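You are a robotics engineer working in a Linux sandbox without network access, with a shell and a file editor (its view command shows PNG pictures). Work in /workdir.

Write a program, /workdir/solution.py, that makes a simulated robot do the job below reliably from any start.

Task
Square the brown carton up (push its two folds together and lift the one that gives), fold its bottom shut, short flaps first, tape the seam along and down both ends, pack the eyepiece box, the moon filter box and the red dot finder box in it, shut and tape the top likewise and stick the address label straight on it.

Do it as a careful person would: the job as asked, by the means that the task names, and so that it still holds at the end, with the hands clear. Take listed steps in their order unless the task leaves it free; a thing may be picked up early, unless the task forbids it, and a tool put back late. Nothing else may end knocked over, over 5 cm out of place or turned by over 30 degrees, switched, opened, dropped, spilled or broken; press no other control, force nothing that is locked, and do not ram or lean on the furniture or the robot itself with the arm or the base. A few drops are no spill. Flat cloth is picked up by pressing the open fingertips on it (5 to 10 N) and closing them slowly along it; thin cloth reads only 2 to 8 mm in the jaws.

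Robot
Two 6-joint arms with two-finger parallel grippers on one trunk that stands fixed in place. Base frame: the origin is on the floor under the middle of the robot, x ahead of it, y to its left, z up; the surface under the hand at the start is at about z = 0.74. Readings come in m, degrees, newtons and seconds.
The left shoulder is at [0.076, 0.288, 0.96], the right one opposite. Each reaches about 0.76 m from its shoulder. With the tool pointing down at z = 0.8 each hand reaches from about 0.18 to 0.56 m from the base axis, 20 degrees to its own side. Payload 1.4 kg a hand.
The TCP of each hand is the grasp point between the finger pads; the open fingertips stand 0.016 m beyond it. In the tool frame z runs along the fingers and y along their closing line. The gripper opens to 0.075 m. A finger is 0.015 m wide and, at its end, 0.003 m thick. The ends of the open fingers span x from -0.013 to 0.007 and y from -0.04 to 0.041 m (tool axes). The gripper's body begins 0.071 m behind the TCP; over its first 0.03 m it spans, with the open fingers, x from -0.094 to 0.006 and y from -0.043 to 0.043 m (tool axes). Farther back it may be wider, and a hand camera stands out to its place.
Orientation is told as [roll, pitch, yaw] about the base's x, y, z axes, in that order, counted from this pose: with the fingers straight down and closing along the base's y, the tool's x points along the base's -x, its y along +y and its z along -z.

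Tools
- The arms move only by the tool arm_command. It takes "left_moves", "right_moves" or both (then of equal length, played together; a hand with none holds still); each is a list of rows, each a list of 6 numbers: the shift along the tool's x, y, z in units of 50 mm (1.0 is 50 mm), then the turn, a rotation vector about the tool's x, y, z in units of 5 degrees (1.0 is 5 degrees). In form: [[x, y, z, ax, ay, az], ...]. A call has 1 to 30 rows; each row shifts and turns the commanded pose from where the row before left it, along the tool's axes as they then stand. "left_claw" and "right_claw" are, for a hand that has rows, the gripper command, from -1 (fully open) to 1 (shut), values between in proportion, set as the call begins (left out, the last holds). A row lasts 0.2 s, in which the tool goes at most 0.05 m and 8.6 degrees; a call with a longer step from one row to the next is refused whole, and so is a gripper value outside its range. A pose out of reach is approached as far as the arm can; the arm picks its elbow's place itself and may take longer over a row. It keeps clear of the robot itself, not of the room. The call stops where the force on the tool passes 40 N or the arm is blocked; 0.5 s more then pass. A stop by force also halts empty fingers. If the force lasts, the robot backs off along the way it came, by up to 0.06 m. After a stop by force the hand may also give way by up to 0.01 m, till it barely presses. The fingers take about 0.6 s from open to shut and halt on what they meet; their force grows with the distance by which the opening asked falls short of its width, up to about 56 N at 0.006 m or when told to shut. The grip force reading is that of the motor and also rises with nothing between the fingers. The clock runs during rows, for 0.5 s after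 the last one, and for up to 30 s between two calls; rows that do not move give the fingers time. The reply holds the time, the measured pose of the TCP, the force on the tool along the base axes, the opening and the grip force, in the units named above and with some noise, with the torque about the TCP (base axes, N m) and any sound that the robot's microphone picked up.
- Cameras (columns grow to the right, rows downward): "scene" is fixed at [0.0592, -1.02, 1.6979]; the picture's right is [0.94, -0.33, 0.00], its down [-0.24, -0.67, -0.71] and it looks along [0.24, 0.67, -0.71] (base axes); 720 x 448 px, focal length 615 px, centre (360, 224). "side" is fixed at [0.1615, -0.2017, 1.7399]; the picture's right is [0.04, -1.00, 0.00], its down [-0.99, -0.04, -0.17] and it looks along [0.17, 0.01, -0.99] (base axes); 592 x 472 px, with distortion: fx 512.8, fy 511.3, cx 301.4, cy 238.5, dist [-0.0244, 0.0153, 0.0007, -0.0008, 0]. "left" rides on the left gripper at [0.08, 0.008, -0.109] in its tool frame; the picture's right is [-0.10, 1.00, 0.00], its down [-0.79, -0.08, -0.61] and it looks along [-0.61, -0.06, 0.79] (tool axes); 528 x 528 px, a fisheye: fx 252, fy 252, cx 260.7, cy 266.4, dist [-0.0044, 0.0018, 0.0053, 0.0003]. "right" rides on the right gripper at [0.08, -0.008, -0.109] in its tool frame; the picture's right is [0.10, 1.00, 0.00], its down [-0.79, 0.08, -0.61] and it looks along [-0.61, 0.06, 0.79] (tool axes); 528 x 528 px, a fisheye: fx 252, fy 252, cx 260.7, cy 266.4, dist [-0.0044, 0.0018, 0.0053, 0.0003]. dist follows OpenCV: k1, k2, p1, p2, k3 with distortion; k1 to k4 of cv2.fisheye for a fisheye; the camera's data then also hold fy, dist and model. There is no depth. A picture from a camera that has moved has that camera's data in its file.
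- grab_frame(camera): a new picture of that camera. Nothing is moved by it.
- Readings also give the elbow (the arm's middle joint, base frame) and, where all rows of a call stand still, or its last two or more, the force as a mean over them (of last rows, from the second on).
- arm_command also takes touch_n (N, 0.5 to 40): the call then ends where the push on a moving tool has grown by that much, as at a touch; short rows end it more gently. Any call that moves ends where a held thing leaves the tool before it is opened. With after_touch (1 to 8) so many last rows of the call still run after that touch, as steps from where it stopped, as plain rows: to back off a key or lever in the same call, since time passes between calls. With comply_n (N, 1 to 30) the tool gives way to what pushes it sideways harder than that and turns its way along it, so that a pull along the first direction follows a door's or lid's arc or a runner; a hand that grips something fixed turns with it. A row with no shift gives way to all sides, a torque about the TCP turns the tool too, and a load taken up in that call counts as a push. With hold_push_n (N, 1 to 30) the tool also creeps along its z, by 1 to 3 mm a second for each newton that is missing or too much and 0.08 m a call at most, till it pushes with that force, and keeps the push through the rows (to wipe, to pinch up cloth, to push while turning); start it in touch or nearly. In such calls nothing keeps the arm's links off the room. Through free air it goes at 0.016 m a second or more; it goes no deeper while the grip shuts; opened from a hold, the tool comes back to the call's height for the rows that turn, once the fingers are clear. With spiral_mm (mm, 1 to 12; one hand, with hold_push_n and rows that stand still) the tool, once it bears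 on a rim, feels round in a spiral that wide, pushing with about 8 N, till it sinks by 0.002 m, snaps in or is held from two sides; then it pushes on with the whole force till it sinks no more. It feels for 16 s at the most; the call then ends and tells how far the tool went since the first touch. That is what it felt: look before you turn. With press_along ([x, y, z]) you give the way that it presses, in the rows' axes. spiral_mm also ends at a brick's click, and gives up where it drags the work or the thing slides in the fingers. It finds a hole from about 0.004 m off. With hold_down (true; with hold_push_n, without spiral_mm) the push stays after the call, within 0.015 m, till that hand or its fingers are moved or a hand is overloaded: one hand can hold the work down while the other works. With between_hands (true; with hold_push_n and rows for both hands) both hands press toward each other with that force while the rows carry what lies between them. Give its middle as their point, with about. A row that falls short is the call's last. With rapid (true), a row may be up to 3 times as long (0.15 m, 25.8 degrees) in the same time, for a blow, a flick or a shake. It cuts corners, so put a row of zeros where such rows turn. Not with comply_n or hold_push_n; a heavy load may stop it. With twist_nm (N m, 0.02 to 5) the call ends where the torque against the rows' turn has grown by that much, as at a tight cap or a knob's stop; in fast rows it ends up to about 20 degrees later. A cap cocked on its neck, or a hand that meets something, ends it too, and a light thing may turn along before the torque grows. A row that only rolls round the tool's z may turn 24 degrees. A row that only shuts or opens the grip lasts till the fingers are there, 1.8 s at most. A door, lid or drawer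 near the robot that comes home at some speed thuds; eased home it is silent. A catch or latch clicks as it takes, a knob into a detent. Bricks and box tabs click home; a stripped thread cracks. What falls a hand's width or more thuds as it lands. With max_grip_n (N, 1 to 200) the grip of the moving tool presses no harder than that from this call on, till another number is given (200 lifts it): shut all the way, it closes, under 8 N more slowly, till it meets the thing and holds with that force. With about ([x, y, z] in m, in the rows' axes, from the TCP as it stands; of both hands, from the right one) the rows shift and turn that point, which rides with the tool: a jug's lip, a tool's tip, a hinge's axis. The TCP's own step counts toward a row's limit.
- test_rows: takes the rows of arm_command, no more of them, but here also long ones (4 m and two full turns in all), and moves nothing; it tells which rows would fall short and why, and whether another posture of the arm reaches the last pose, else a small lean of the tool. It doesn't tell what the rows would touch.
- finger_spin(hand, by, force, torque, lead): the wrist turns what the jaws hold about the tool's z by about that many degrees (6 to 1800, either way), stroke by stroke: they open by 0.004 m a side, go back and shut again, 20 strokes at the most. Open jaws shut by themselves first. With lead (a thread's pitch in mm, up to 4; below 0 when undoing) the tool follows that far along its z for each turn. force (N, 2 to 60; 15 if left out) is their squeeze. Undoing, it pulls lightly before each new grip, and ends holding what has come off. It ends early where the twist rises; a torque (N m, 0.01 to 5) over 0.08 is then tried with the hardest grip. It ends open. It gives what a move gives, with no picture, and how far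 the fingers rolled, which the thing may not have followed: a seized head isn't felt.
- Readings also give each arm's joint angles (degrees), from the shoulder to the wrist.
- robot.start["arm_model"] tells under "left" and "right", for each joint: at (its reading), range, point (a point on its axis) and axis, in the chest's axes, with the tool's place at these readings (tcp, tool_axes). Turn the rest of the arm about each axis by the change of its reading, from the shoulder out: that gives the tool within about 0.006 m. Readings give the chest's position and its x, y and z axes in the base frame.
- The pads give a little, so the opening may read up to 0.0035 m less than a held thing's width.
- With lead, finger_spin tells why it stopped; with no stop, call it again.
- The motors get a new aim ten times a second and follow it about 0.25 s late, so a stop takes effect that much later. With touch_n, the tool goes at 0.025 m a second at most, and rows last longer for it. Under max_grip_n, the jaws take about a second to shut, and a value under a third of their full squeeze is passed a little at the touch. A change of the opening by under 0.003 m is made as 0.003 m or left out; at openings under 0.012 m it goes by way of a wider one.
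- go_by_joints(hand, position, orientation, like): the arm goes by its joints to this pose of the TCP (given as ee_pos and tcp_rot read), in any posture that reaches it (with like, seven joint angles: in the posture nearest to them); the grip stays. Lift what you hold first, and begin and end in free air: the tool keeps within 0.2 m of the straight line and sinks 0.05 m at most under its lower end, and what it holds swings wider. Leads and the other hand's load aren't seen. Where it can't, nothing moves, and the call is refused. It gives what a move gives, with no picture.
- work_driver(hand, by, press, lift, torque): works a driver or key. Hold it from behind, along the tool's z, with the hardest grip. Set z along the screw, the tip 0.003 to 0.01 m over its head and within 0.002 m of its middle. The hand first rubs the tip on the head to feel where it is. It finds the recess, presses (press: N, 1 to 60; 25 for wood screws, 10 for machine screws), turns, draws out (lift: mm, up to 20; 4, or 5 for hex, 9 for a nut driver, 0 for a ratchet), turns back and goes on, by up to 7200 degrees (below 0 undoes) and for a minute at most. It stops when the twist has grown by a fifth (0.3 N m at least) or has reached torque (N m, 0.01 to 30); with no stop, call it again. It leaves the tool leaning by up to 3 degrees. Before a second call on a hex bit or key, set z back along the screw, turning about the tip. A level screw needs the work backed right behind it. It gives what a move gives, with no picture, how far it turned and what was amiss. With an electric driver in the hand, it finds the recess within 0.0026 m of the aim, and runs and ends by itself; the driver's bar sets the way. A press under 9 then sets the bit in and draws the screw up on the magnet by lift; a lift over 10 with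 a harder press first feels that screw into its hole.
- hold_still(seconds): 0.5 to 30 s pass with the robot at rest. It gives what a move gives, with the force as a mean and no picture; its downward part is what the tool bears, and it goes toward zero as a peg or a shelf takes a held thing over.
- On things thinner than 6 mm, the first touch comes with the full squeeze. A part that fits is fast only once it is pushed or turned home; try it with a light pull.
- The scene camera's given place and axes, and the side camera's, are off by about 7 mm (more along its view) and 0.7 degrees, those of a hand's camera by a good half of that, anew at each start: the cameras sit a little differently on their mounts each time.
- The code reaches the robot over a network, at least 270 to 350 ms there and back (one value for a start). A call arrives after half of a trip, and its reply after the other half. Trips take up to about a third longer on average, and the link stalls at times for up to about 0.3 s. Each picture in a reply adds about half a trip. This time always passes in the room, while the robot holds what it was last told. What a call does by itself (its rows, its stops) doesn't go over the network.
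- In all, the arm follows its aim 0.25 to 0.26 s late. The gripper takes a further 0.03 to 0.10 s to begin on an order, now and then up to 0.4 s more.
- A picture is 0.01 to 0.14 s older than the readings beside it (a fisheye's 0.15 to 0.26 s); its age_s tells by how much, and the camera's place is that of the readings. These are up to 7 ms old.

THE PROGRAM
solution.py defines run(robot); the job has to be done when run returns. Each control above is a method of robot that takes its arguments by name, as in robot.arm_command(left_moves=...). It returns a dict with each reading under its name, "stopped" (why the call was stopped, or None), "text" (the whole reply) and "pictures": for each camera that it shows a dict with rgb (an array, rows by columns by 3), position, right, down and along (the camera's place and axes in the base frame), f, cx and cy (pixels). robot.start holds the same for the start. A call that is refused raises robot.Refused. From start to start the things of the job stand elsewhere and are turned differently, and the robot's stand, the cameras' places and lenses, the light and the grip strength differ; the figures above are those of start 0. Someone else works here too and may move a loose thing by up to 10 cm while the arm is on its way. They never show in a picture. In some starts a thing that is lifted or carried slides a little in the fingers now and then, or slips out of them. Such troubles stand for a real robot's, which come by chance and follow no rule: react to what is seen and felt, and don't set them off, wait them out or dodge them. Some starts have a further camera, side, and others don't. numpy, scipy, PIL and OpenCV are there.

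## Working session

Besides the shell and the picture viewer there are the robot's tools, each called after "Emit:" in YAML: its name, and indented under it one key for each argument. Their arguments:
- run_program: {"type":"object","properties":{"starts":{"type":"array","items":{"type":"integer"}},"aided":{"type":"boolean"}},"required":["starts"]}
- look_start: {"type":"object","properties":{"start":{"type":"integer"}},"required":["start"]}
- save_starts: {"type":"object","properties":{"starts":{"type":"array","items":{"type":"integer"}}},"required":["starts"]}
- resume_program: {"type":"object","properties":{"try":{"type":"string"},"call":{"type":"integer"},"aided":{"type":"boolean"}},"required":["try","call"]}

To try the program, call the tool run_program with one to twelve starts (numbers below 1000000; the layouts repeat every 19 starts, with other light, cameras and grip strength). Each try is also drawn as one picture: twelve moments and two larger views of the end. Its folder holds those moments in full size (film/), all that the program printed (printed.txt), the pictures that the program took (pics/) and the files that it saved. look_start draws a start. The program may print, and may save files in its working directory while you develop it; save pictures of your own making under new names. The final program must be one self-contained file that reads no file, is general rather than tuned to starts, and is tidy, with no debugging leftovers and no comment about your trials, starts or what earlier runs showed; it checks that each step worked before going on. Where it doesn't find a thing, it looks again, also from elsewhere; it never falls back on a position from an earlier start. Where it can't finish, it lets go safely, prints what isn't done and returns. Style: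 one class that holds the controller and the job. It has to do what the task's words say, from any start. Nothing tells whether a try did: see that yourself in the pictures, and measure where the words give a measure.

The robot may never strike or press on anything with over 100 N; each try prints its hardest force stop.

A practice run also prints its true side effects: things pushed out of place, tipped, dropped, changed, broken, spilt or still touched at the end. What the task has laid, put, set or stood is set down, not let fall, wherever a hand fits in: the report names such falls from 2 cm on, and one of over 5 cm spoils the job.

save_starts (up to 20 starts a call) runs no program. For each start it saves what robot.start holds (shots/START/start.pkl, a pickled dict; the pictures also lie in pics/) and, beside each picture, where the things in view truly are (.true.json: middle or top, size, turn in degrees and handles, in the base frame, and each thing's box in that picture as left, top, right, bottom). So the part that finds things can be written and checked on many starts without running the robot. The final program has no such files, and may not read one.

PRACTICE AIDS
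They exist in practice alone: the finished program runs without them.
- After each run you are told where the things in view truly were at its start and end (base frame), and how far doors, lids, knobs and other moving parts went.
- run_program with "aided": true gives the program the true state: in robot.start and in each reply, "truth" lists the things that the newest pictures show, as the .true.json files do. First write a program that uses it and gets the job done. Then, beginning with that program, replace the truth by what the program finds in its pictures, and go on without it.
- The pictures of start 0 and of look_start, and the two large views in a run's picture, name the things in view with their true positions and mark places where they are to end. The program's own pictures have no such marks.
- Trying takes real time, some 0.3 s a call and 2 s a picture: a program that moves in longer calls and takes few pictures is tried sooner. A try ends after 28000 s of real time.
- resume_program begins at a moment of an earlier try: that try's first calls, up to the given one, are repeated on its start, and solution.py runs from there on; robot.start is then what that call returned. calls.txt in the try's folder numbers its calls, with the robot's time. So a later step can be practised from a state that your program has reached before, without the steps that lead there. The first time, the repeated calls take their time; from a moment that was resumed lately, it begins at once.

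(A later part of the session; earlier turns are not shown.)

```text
truly, at the end (base frame, m): brown carton middle [0.472, 0.019, 0.792], turned -37.0 degrees; eyepiece box middle [0.408, -0.057, 0.767], turned -39.0 degrees; brown carton inside top [0.426, -0.041, 0.748], turned -37.0 degrees; moon filter box middle [0.438, -0.112, 0.76], turned -39.0 degrees; red dot finder box middle [0.417, -0.052, 0.809], turned 140.0 degrees; address label middle [0.408, -0.063, 0.845], turned -128.0 degrees; goods board middle [0.426, 0.203, 0.744], turned 156.0 degrees; brown carton left top flap middle [0.374, 0.0, 0.837], turned to 92.7 degrees (shut 90.0, open 0.0); brown carton left wall middle [0.343, 0.022, 0.792], turned to 88.2 degrees (shut 90.0, open 0.0); brown carton front top flap middle [0.449, -0.011, 0.843], turned to 90.3 degrees (shut 90.0, open 0.0); red tape gun middle [0.52, -0.506, 0.769], turned -5.0 degrees; brown carton back wall middle [0.383, -0.105, 0.792], turned to 91.8 degrees (shut 90.0, open 0.0); brown carton back top flap middle [0.406, -0.075, 0.843], turned to 90.2 degrees (shut 90.0, open 0.0); brown carton left bottom flap middle [0.374, 0.0, 0.745], turned to 89.7 degrees (shut 90.0, open 0.0); brown carton right top flap middle [0.481, -0.086, 0.839], turned to 90.0 degrees (shut 90.0, open 0.0); brown carton front bottom flap middle [0.449, -0.011, 0.742], turned to 90.0 degrees (shut 90.0, open 0.0)
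truly, parts that move: brown carton front bottom flap turns from 90 (shut) to 0 (open) degrees: 0 at the start, -3.9 to 90.3 on the way, 90 at the end; brown carton left bottom flap turns from 90 (shut) to 0 (open) degrees: 0 at the start, 0 to 149.9 on the way, 89.7 at the end; brown carton back bottom flap turns from 90 (shut) to 0 (open) degrees: 0 at the start, -9.7 to 90.3 on the way, 90 at the end; brown carton right bottom flap turns from 90 (shut) to 0 (open) degrees: -0 at the start, -0 to 147.2 on the way, 89.7 at the end; brown carton left wall turns from 90 (shut) to 0 (open) degrees: 2 at the start, 2 to 135 on the way, 88.2 at the end; brown carton back wall turns from 90 (shut) to 0 (open) degrees: 178 at the start, 45 to 178 on the way, 91.8 at the end; brown carton right wall turns from 90 (shut) to 0 (open) degrees: 2 at the start, 2 to 135 on the way, 88.2 at the end; brown carton back top flap turns from 90 (shut) to 0 (open) degrees: 0 at the start, -0.7 to 90.4 on the way, 90.2 at the end
Trying to pack the eyepiece box: the eyepiece box does not show in the carton.
Trying to pack the moon filter box: the moon filter box does not show in the carton.
Trying to fold the short top flaps: no free way was found for the hands.
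Trying to fold the short top flaps: no free way was found for the hands.

start 202: the program ran to its end; ended at 1143 s after 591 calls; force stops 0; side effects: none; picture: runs/082_start202/film.png
truly, at the start (base frame, m): brown carton middle [0.366, -0.108, 0.742], turned -74.0 degrees; eyepiece box middle [0.433, 0.284, 0.771], turned -84.0 degrees; brown carton inside top [0.323, -0.12, 0.818], turned -74.0 degrees; moon filter box middle [0.441, 0.215, 0.761], turned -84.0 degrees; red dot finder box middle [0.449, 0.145, 0.769], turned -84.0 degrees; address label middle [0.587, 0.247, 0.815], turned -96.0 degrees; brown carton left bottom flap middle [0.276, -0.101, 0.748], turned to 0.0 degrees (shut 90.0, open 0.0); brown carton left wall middle [0.358, -0.079, 0.748], turned to 2.0 degrees (shut 90.0, open 0.0); brown carton front bottom flap middle [0.28, -0.132, 0.742], turned to 0.0 degrees (shut 90.0, open 0.0); brown carton left top flap middle [0.44, -0.056, 0.748], turned to 0.0 degrees (shut 90.0, open 0.0); brown carton front top flap middle [0.451, -0.084, 0.742], turned to 0.0 degrees (shut 90.0, open 0.0); goods board middle [0.441, 0.215, 0.744], turned -84.0 degrees; brown carton back bottom flap middle [0.32, -0.276, 0.751], turned to 0.0 degrees (shut 90.0, open 0.0); brown carton back wall middle [0.406, -0.252, 0.751], turned to 178.0 degrees (shut 90.0, open 0.0); brown carton back top flap middle [0.492, -0.228, 0.751], turned to 0.0 degrees (shut 90.0, open 0.0); label feeder middle [0.613, 0.245, 0.777], turned -96.0 degrees
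truly, at the end (base frame, m): brown carton middle [0.462, -0.07, 0.792], turned -45.0 degrees; eyepiece box middle [0.418, -0.099, 0.767], turned 137.0 degrees; moon filter box middle [0.473, -0.125, 0.76], turned 135.0 degrees; red dot finder box middle [0.418, -0.103, 0.809], turned 136.0 degrees; address label middle [0.395, -0.134, 0.846], turned -135.0 degrees; red tape gun middle [0.455, -0.404, 0.769], turned -2.0 degrees; goods board middle [0.441, 0.215, 0.744], turned -84.0 degrees; brown carton back top flap middle [0.384, -0.155, 0.843], turned to 90.2 degrees (shut 90.0, open 0.0); brown carton right top flap middle [0.456, -0.176, 0.839], turned to 90.0 degrees (shut 90.0, open 0.0); brown carton back wall middle [0.357, -0.182, 0.792], turned to 92.6 degrees (shut 90.0, open 0.0); brown carton right wall middle [0.484, -0.202, 0.792], turned to 87.4 degrees (shut 90.0, open 0.0); brown carton front top flap middle [0.434, -0.096, 0.843], turned to 90.3 degrees (shut 90.0, open 0.0); label feeder middle [0.613, 0.245, 0.777], turned -96.0 degrees; brown carton left top flap middle [0.362, -0.076, 0.837], turned to 93.0 degrees (shut 90.0, open 0.0); brown carton back bottom flap middle [0.384, -0.155, 0.742], turned to 90.0 degrees (shut 90.0, open 0.0); brown carton left wall middle [0.334, -0.05, 0.792], turned to 87.4 degrees (shut 90.0, open 0.0)
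truly, parts that move: brown carton left bottom flap turns from 90 (shut) to 0 (open) degrees: 0 at the start, -0.1 to 150.5 on the way, 89.7 at the end; brown carton left wall turns from 90 (shut) to 0 (open) degrees: 2 at the start, 2 to 135 on the way, 87.4 at the end; brown carton front bottom flap turns from 90 (shut) to 0 (open) degrees: 0 at the start, -3 to 90.3 on the way, 90 at the end; brown carton left top flap turns from 90 (shut) to 0 (open) degrees: 0 at the start, 0 to 153.3 on the way, 93 at the end; brown carton front top flap turns from 90 (shut) to 0 (open) degrees: 0 at the start, -2.9 to 90.3 on the way, 90.3 at the end; brown carton back bottom flap turns from 90 (shut) to 0 (open) degrees: 0 at the start, -9.5 to 90.3 on the way, 90 at the end; brown carton back wall turns from 90 (shut) to 0 (open) degrees: 178 at the start, 45 to 178 on the way, 92.6 at the end; brown carton back top flap turns from 90 (shut) to 0 (open) degrees: 0 at the start, -0.2 to 90.4 on the way, 90.2 at the end

start 203: the program ran to its end; ended at 1276 s after 686 calls; force stops 0; side effects: none; picture: runs/082_start203/film.png
truly, at the start (base frame, m): brown carton middle [0.44, -0.17, 0.742], turned -90.0 degrees; eyepiece box middle [0.452, 0.251, 0.771], turned -148.0 degrees; brown carton inside top [0.395, -0.17, 0.818], turned -90.0 degrees; moon filter box middle [0.393, 0.213, 0.761], turned -148.0 degrees; red dot finder box middle [0.334, 0.176, 0.769], turned -148.0 degrees; address label middle [0.564, 0.11, 0.815], turned -90.0 degrees; goods board middle [0.393, 0.213, 0.744], turned -148.0 degrees; brown carton left bottom flap middle [0.355, -0.14, 0.748], turned to 0.0 degrees (shut 90.0, open 0.0); brown carton front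 bottom flap middle [0.351, -0.17, 0.742], turned to 0.0 degrees (shut 90.0, open 0.0); brown carton left wall middle [0.44, -0.14, 0.748], turned to 2.0 degrees (shut 90.0, open 0.0); label feeder middle [0.59, 0.11, 0.777], turned -90.0 degrees; brown carton back bottom flap middle [0.351, -0.32, 0.751], turned to 0.0 degrees (shut 90.0, open 0.0); brown carton right bottom flap middle [0.355, -0.35, 0.744], turned to -0.0 degrees (shut 90.0, open 0.0); brown carton left top flap middle [0.525, -0.14, 0.748], turned to 0.0 degrees (shut 90.0, open 0.0); brown carton back wall middle [0.44, -0.32, 0.751], turned to 178.0 degrees (shut 90.0, open 0.0); brown carton front top flap middle [0.529, -0.17, 0.742], turned to 0.0 degrees (shut 90.0, open 0.0)
truly, at the end (base frame, m): brown carton middle [0.447, -0.036, 0.792], turned -55.0 degrees; eyepiece box middle [0.398, -0.058, 0.767], turned 123.0 degrees; brown carton inside top [0.384, -0.08, 0.748], turned -55.0 degrees; moon filter box middle [0.442, -0.09, 0.76], turned 125.0 degrees; red dot finder box middle [0.389, -0.066, 0.809], turned 126.0 degrees; address label middle [0.396, -0.062, 0.845], turned -145.0 degrees; goods board middle [0.393, 0.213, 0.744], turned -148.0 degrees; red tape gun middle [0.457, -0.491, 0.769], turned -1.0 degrees; brown carton right top flap middle [0.423, -0.134, 0.839], turned to 90.2 degrees (shut 90.0, open 0.0); brown carton left top flap middle [0.343, -0.022, 0.837], turned to 93.0 degrees (shut 90.0, open 0.0); brown carton left wall middle [0.322, 0.01, 0.792], turned to 91.4 degrees (shut 90.0, open 0.0); brown carton right wall middle [0.444, -0.166, 0.792], turned to 91.4 degrees (shut 90.0, open 0.0); brown carton back top flap middle [0.35, -0.098, 0.843],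 turned to 90.1 degrees (shut 90.0, open 0.0); brown carton back wall middle [0.319, -0.12, 0.792], turned to 88.6 degrees (shut 90.0, open 0.0); brown carton front top flap middle [0.416, -0.058, 0.843], turned to 90.3 degrees (shut 90.0, open 0.0); label feeder middle [0.59, 0.11, 0.777], turned -90.0 degrees
truly, parts that move: brown carton left bottom flap turns from 90 (shut) to 0 (open) degrees: 0 at the start, 0 to 150.4 on the way, 89.7 at the end; brown carton front bottom flap turns from 90 (shut) to 0 (open) degrees: 0 at the start, -2.3 to 90.4 on the way, 90 at the end; brown carton left wall turns from 90 (shut) to 0 (open) degrees: 2 at the start, 2 to 135 on the way, 91.4 at the end; brown carton back bottom flap turns from 90 (shut) to 0 (open) degrees: 0 at the start, -10.2 to 90.4 on the way, 90 at the end; brown carton right bottom flap turns from 90 (shut) to 0 (open) degrees: -0 at the start, -0 to 148.4 on the way, 89.7 at the end; brown carton left top flap turns from 90 (shut) to 0 (open) degrees: 0 at the start, 0 to 153.9 on the way, 93 at the end; brown carton back wall turns from 90 (shut) to 0 (open) degrees: 178 at the start, 45 to 178 on the way, 88.6 at the end; brown carton front top flap turns from 90 (shut) to 0 (open) degrees: 0 at the start, -3.3 to 90.4 on the way, 90.3 at the end
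Trying to fold the short top flaps: a flap is not folded far enough.
Trying to fold the short top flaps: a flap is not folded far enough.

start 204: the program ran to its end; ended at 1226 s after 636 calls; force stops 0; side effects: none; picture: runs/082_start204/film.png
truly, at the start (base frame, m): brown carton middle [0.34, -0.12, 0.742], turned -90.0 degrees; eyepiece box middle [0.376, 0.163, 0.771], turned 178.0 degrees; brown carton inside top [0.295, -0.12, 0.818], turned -90.0 degrees; moon filter box middle [0.306, 0.165, 0.761], turned 178.0 degrees; red dot finder box middle [0.236, 0.167, 0.769], turned 178.0 degrees; address label middle [0.464, 0.16, 0.815], turned -90.0 degrees; brown carton left wall middle [0.34, -0.09, 0.748], turned to 2.0 degrees (shut 90.0, open 0.0); brown carton left bottom flap middle [0.255, -0.09, 0.748], turned to 0.0 degrees (shut 90.0, open 0.0); brown carton front bottom flap middle [0.251, -0.12, 0.742], turned to 0.0 degrees (shut 90.0, open 0.0); brown carton left top flap middle [0.425, -0.09, 0.748], turned to 0.0 degrees (shut 90.0, open 0.0); brown carton front top flap middle [0.429, -0.12, 0.742], turned to 0.0 degrees (shut 90.0, open 0.0); brown carton back wall middle [0.34, -0.27, 0.751], turned to 178.0 degrees (shut 90.0, open 0.0); goods board middle [0.306, 0.165, 0.744], turned 178.0 degrees; brown carton back bottom flap middle [0.251, -0.27, 0.751], turned to 0.0 degrees (shut 90.0, open 0.0); brown carton back top flap middle [0.429, -0.27, 0.751], turned to 0.0 degrees (shut 90.0, open 0.0); brown carton right wall middle [0.34, -0.3, 0.744], turned to 2.0 degrees (shut 90.0, open 0.0)
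truly, at the end (base frame, m): brown carton middle [0.417, -0.086, 0.792], turned -53.0 degrees; eyepiece box middle [0.369, -0.112, 0.767], turned -50.0 degrees; brown carton inside top [0.357, -0.133, 0.748], turned -53.0 degrees; moon filter box middle [0.419, -0.146, 0.76], turned 125.0 degrees; red dot finder box middle [0.368, -0.116, 0.809], turned 129.0 degrees; address label middle [0.371, -0.12, 0.845], turned -145.0 degrees; red tape gun middle [0.358, -0.441, 0.769], turned 0.0 degrees; brown carton right top flap middle [0.399, -0.191, 0.839], turned to 90.0 degrees (shut 90.0, open 0.0); goods board middle [0.306, 0.165, 0.744], turned 178.0 degrees; brown carton back top flap middle [0.33, -0.162, 0.843], turned to 90.1 degrees (shut 90.0, open 0.0); brown carton right wall middle [0.423, -0.221, 0.792], turned to 87.4 degrees (shut 90.0, open 0.0); label feeder middle [0.49, 0.16, 0.777], turned -90.0 degrees; brown carton back wall middle [0.3, -0.185, 0.792], turned to 92.6 degrees (shut 90.0, open 0.0); brown carton front top flap middle [0.387, -0.11, 0.843], turned to 90.3 degrees (shut 90.0, open 0.0); brown carton right bottom flap middle [0.399, -0.191, 0.745], turned to 89.7 degrees (shut 90.0, open 0.0); brown carton back bottom flap middle [0.33, -0.162, 0.742], turned to 90.0 degrees (shut 90.0, open 0.0)
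truly, parts that move: brown carton left wall turns from 90 (shut) to 0 (open) degrees: 2 at the start, 2 to 135 on the way, 87.4 at the end; brown carton left bottom flap turns from 90 (shut) to 0 (open) degrees: 0 at the start, -1 to 149.8 on the way, 89.7 at the end; brown carton front bottom flap turns from 90 (shut) to 0 (open) degrees: 0 at the start, -1.6 to 90.3 on the way, 90 at the end; brown carton left top flap turns from 90 (shut) to 0 (open) degrees: 0 at the start, -0.6 to 157.6 on the way, 95.3 at the end; brown carton front top flap turns from 90 (shut) to 0 (open) degrees: 0 at the start, -2.9 to 90.3 on the way, 90.3 at the end; brown carton back wall turns from 90 (shut) to 0 (open) degrees: 178 at the start, 45 to 178 on the way, 92.6 at the end; brown carton back bottom flap turns from 90 (shut) to 0 (open) degrees: 0 at the start, -11.8 to 90.5 on the way, 90 at the end; brown carton back top flap turns from 90 (shut) to 0 (open) degrees: 0 at the start, -1.5 to 90.4 on the way, 90.1 at the end

start 205: the program ran to its end; ended at 1200 s after 666 calls; force stops 0; side effects: none; picture: runs/082_start205/film.png
truly, at the start (base frame, m): brown carton middle [0.296, -0.172, 0.742], turned -90.0 degrees; eyepiece box middle [0.279, -0.009, 0.771], turned 77.0 degrees; brown carton inside top [0.251, -0.171, 0.818], turned -90.0 degrees; moon filter box middle [0.295, 0.059, 0.761], turned 77.0 degrees; red dot finder box middle [0.31, 0.127, 0.769], turned 77.0 degrees; address label middle [0.464, 0.139, 0.815], turned -77.0 degrees; goods board middle [0.295, 0.059, 0.744], turned 77.0 degrees; brown carton back wall middle [0.295, -0.321, 0.751], turned to 178.0 degrees (shut 90.0, open 0.0); brown carton back top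 flap middle [0.384, -0.322, 0.751], turned to 0.0 degrees (shut 90.0, open 0.0); brown carton left wall middle [0.296, -0.141, 0.748], turned to 2.0 degrees (shut 90.0, open 0.0); brown carton front top flap middle [0.385, -0.172, 0.742], turned to 0.0 degrees (shut 90.0, open 0.0); brown carton right wall middle [0.295, -0.352, 0.744], turned to 2.0 degrees (shut 90.0, open 0.0); brown carton left top flap middle [0.381, -0.142, 0.748], turned to 0.0 degrees (shut 90.0, open 0.0); brown carton back bottom flap middle [0.207, -0.321, 0.751], turned to 0.0 degrees (shut 90.0, open 0.0); brown carton right top flap middle [0.38, -0.352, 0.744], turned to -0.0 degrees (shut 90.0, open 0.0); label feeder middle [0.49, 0.145, 0.777], turned -77.0 degrees
truly, at the end (base frame, m): brown carton middle [0.446, -0.097, 0.792], turned -55.0 degrees; eyepiece box middle [0.396, -0.123, 0.765], turned -53.0 degrees; brown carton inside top [0.383, -0.141, 0.748], turned -55.0 degrees; moon filter box middle [0.453, -0.162, 0.76], turned -59.0 degrees; red dot finder box middle [0.393, -0.125, 0.807], turned -55.0 degrees; address label middle [0.356, -0.147, 0.846], turned -147.0 degrees; red tape gun middle [0.363, -0.503, 0.769], turned 6.0 degrees; brown carton right top flap middle [0.422, -0.2, 0.839], turned to 89.9 degrees (shut 90.0, open 0.0); brown carton back top flap middle [0.354, -0.168, 0.843], turned to 90.2 degrees (shut 90.0, open 0.0); brown carton right wall middle [0.445, -0.231, 0.792], turned to 88.0 degrees (shut 90.0, open 0.0); brown carton back wall middle [0.323, -0.189, 0.792], turned to 92.0 degrees (shut 90.0, open 0.0); label feeder middle [0.49, 0.144, 0.777], turned -77.0 degrees; brown carton front top flap middle [0.414, -0.119, 0.843],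 turned to 90.0 degrees (shut 90.0, open 0.0); goods board middle [0.295, 0.059, 0.744], turned 77.0 degrees; brown carton left top flap middle [0.346, -0.086, 0.836], turned to 94.1 degrees (shut 90.0, open 0.0); brown carton back bottom flap middle [0.354, -0.168, 0.742], turned to 90.0 degrees (shut 90.0, open 0.0)
truly, parts that move: brown carton back wall turns from 90 (shut) to 0 (open) degrees: 178 at the start, 45 to 178 on the way, 92 at the end; brown carton back top flap turns from 90 (shut) to 0 (open) degrees: 0 at the start, -1.2 to 90.4 on the way, 90.2 at the end; brown carton left wall turns from 90 (shut) to 0 (open) degrees: 2 at the start, 2 to 135 on the way, 88 at the end; brown carton front top flap turns from 90 (shut) to 0 (open) degrees: 0 at the start, -2.6 to 90 on the way, 90 at the end; brown carton right wall turns from 90 (shut) to 0 (open) degrees: 2 at the start, 2 to 135 on the way, 88 at the end; brown carton left top flap turns from 90 (shut) to 0 (open) degrees: 0 at the start, -0.1 to 155.9 on the way, 94.1 at the end; brown carton back bottom flap turns from 90 (shut) to 0 (open) degrees: 0 at the start, -9.3 to 90.3 on the way, 90 at the end; brown carton right top flap turns from 90 (shut) to 0 (open) degrees: -0 at the start, -0 to 142.7 on the way, 89.9 at the end
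Trying to fold the long bottom flaps: a flap is not folded far enough.
Trying to pack the eyepiece box: the fingers missed the eyepiece box.

start 207: the program ran to its end; ended at 1168 s after 615 calls; force stops 0; side effects: none; picture: runs/082_start207/film.png
truly, at the start (base frame, m): brown carton middle [0.39, -0.17, 0.742], turned -90.0 degrees; eyepiece box middle [0.393, 0.14, 0.771], turned -153.0 degrees; brown carton inside top [0.345, -0.17, 0.818], turned -90.0 degrees; moon filter box middle [0.331, 0.108, 0.761], turned -153.0 degrees; red dot finder box middle [0.269, 0.076, 0.769], turned -153.0 degrees; address label middle [0.514, 0.11, 0.815], turned -90.0 degrees; goods board middle [0.331, 0.108, 0.744], turned -153.0 degrees; brown carton front bottom flap middle [0.301, -0.17, 0.742], turned to 0.0 degrees (shut 90.0, open 0.0); brown carton left bottom flap middle [0.305, -0.14, 0.748], turned to 0.0 degrees (shut 90.0, open 0.0); brown carton back bottom flap middle [0.301, -0.32, 0.751], turned to 0.0 degrees (shut 90.0, open 0.0); brown carton left wall middle [0.39, -0.14, 0.748], turned to 2.0 degrees (shut 90.0, open 0.0); brown carton back wall middle [0.39, -0.32, 0.751], turned to 178.0 degrees (shut 90.0, open 0.0); brown carton right bottom flap middle [0.305, -0.35, 0.744], turned to -0.0 degrees (shut 90.0, open 0.0); brown carton right wall middle [0.39, -0.35, 0.744], turned to 2.0 degrees (shut 90.0, open 0.0); brown carton front top flap middle [0.479, -0.17, 0.742], turned to 0.0 degrees (shut 90.0, open 0.0); brown carton left top flap middle [0.475, -0.14, 0.748], turned to 0.0 degrees (shut 90.0, open 0.0)
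truly, at the end (base frame, m): brown carton middle [0.407, -0.092, 0.792], turned -61.0 degrees; eyepiece box middle [0.357, -0.11, 0.765], turned 119.0 degrees; brown carton inside top [0.339, -0.129, 0.748], turned -61.0 degrees; moon filter box middle [0.4, -0.154, 0.76], turned 117.0 degrees; red dot finder box middle [0.347, -0.114, 0.807], turned 118.0 degrees; address label middle [0.356, -0.116, 0.846], turned -153.0 degrees; brown carton right top flap middle [0.372, -0.19, 0.839], turned to 90.3 degrees (shut 90.0, open 0.0); red tape gun middle [0.414, -0.493, 0.769], turned -1.0 degrees; brown carton right wall middle [0.391, -0.223, 0.792], turned to 89.3 degrees (shut 90.0, open 0.0); brown carton back top flap middle [0.306, -0.149, 0.843], turned to 90.1 degrees (shut 90.0, open 0.0); goods board middle [0.331, 0.108, 0.744], turned -153.0 degrees; brown carton back wall middle [0.273, -0.167, 0.792], turned to 90.7 degrees (shut 90.0, open 0.0); brown carton front top flap middle [0.373, -0.11, 0.843], turned to 90.3 degrees (shut 90.0, open 0.0); label feeder middle [0.54, 0.11, 0.777], turned -90.0 degrees; brown carton back bottom flap middle [0.306, -0.149, 0.742], turned to 90.0 degrees (shut 90.0, open 0.0); brown carton left top flap middle [0.307, -0.069, 0.838], turned to 91.1 degrees (shut 90.0, open 0.0)
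truly, parts that move: brown carton front bottom flap turns from 90 (shut) to 0 (open) degrees: 0 at the start, -5.3 to 90.4 on the way, 90 at the end; brown carton left bottom flap turns from 90 (shut) to 0 (open) degrees: 0 at the start, 0 to 150.4 on the way, 89.7 at the end; brown carton back bottom flap turns from 90 (shut) to 0 (open) degrees: 0 at the start, -9.5 to 90.4 on the way, 90 at the end; brown carton left wall turns from 90 (shut) to 0 (open) degrees: 2 at the start, 2 to 135 on the way, 89.3 at the end; brown carton back wall turns from 90 (shut) to 0 (open) degrees: 178 at the start, 45 to 178 on the way, 90.7 at the end; brown carton right bottom flap turns from 90 (shut) to 0 (open) degrees: -0 at the start, -0 to 148.3 on the way, 89.7 at the end; brown carton right wall turns from 90 (shut) to 0 (open) degrees: 2 at the start, 2 to 135 on the way, 89.3 at the end; brown carton front top flap turns from 90 (shut) to 0 (open) degrees: 0 at the start, -2.9 to 90.4 on the way, 90.3 at the end
Trying to square the carton up: the gun slipped out of the fingers.
Trying to lay it down: the carton does not lie yet.
Trying to lay it down: the carton does not lie yet.

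start 208: the program ran to its end; ended at 1143 s after 619 calls; force stops 0; side effects: none; picture: runs/082_start208/film.png
truly, at the start (base frame, m): brown carton middle [0.328, -0.14, 0.742], turned -64.0 degrees; eyepiece box middle [0.272, 0.162, 0.771], turned 39.0 degrees; brown carton inside top [0.289, -0.159, 0.818], turned -64.0 degrees; moon filter box middle [0.326, 0.206, 0.761], turned 39.0 degrees; red dot finder box middle [0.381, 0.25, 0.769], turned 39.0 degrees; address label middle [0.493, 0.209, 0.815], turned -94.0 degrees; brown carton left wall middle [0.315, -0.113, 0.748], turned to 2.0 degrees (shut 90.0, open 0.0); brown carton left bottom flap middle [0.239, -0.15, 0.748], turned to 0.0 degrees (shut 90.0, open 0.0); brown carton left top flap middle [0.391, -0.075, 0.748], turned to 0.0 degrees (shut 90.0, open 0.0); brown carton front bottom flap middle [0.249, -0.179, 0.742], turned to 0.0 degrees (shut 90.0, open 0.0); brown carton front top flap middle [0.408, -0.1, 0.742], turned to 0.0 degrees (shut 90.0, open 0.0); goods board middle [0.326, 0.206, 0.744], turned 39.0 degrees; brown carton back wall middle [0.395, -0.274, 0.751], turned to 178.0 degrees (shut 90.0, open 0.0); brown carton back bottom flap middle [0.316, -0.313, 0.751], turned to 0.0 degrees (shut 90.0, open 0.0); brown carton back top flap middle [0.475, -0.234, 0.751], turned to 0.0 degrees (shut 90.0, open 0.0); brown carton right wall middle [0.409, -0.301, 0.744], turned to 2.0 degrees (shut 90.0, open 0.0)
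truly, at the end (base frame, m): brown carton middle [0.435, -0.023, 0.792], turned -55.0 degrees; eyepiece box middle [0.39, -0.047, 0.767], turned -57.0 degrees; moon filter box middle [0.436, -0.084, 0.76], turned -56.0 degrees; red dot finder box middle [0.385, -0.057, 0.809], turned -55.0 degrees; address label middle [0.39, -0.048, 0.845], turned -147.0 degrees; goods board middle [0.326, 0.206, 0.744], turned 39.0 degrees; red tape gun middle [0.391, -0.485, 0.769], turned 0.0 degrees; label feeder middle [0.519, 0.207, 0.777], turned -94.0 degrees; brown carton left top flap middle [0.336, -0.012, 0.839], turned to 90.5 degrees (shut 90.0, open 0.0); brown carton left wall middle [0.313, 0.018, 0.792], turned to 87.4 degrees (shut 90.0, open 0.0); brown carton right top flap middle [0.412, -0.127, 0.839], turned to 90.0 degrees (shut 90.0, open 0.0); brown carton front top flap middle [0.404, -0.045, 0.843], turned to 90.3 degrees (shut 90.0, open 0.0); brown carton right wall middle [0.435, -0.157, 0.792], turned to 87.4 degrees (shut 90.0, open 0.0); brown carton back top flap middle [0.344, -0.094, 0.843], turned to 90.1 degrees (shut 90.0, open 0.0); brown carton back wall middle [0.313, -0.116, 0.792], turned to 92.6 degrees (shut 90.0, open 0.0); brown carton left bottom flap middle [0.336, -0.012, 0.745], turned to 89.7 degrees (shut 90.0, open 0.0)
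truly, parts that move: brown carton left wall turns from 90 (shut) to 0 (open) degrees: 2 at the start, 2 to 135 on the way, 87.4 at the end; brown carton left bottom flap turns from 90 (shut) to 0 (open) degrees: 0 at the start, 0 to 154.2 on the way, 89.7 at the end; brown carton left top flap turns from 90 (shut) to 0 (open) degrees: 0 at the start, 0 to 150.4 on the way, 90.5 at the end; brown carton front bottom flap turns from 90 (shut) to 0 (open) degrees: 0 at the start, -11.6 to 90.4 on the way, 90 at the end; brown carton front top flap turns from 90 (shut) to 0 (open) degrees: 0 at the start, -2.5 to 90.3 on the way, 90.3 at the end; brown carton back wall turns from 90 (shut) to 0 (open) degrees: 178 at the start, 45 to 178 on the way, 92.6 at the end; brown carton back bottom flap turns from 90 (shut) to 0 (open) degrees: 0 at the start, -6.4 to 90.3 on the way, 90 at the end; brown carton back top flap turns from 90 (shut) to 0 (open) degrees: 0 at the start, -1.3 to 90.3 on the way, 90.1 at the end
Trying to fold the long bottom flaps: a flap is not folded far enough.
```

```bash
cd /workdir; ls runs | tail -15; cat runs/082_start190/printed.txt; wc -l src/*.py
```

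```text
081_start184
081_start187
081_start188
082_start190
082_start191
082_start193
082_start196
082_start200
082_start201
082_start202
082_start203
082_start204
082_start205
082_start207
082_start208
Trying to pack the eyepiece box: the eyepiece box is no longer where it was.
Trying to fold the short top flaps: a flap is not folded far enough.
Trying to fold the short top flaps: a flap is not folded far enough.
Trying to fold the short top flaps: a flap is not folded far enough.
Trying to fold the short top flaps: no free way was found for the hands.
Trying to fold the short top flaps: a flap is not folded far enough.
Trying to fold the short top flaps: no free way was found for the hands.
Trying to fold the short top flaps: no free way was found for the hands.
Not done: fold the short top flaps; fold the long top flaps; tape the top; put the tape gun back; stick the label on; check the label; take the hands away.
   205 src/a_geometry.py
   145 src/b_things.py
   395 src/c_vision.py
   224 src/d_planning.py
   349 src/e_strokes.py
   357 src/f_control.py
   827 src/g_job.py
  2502 total
```

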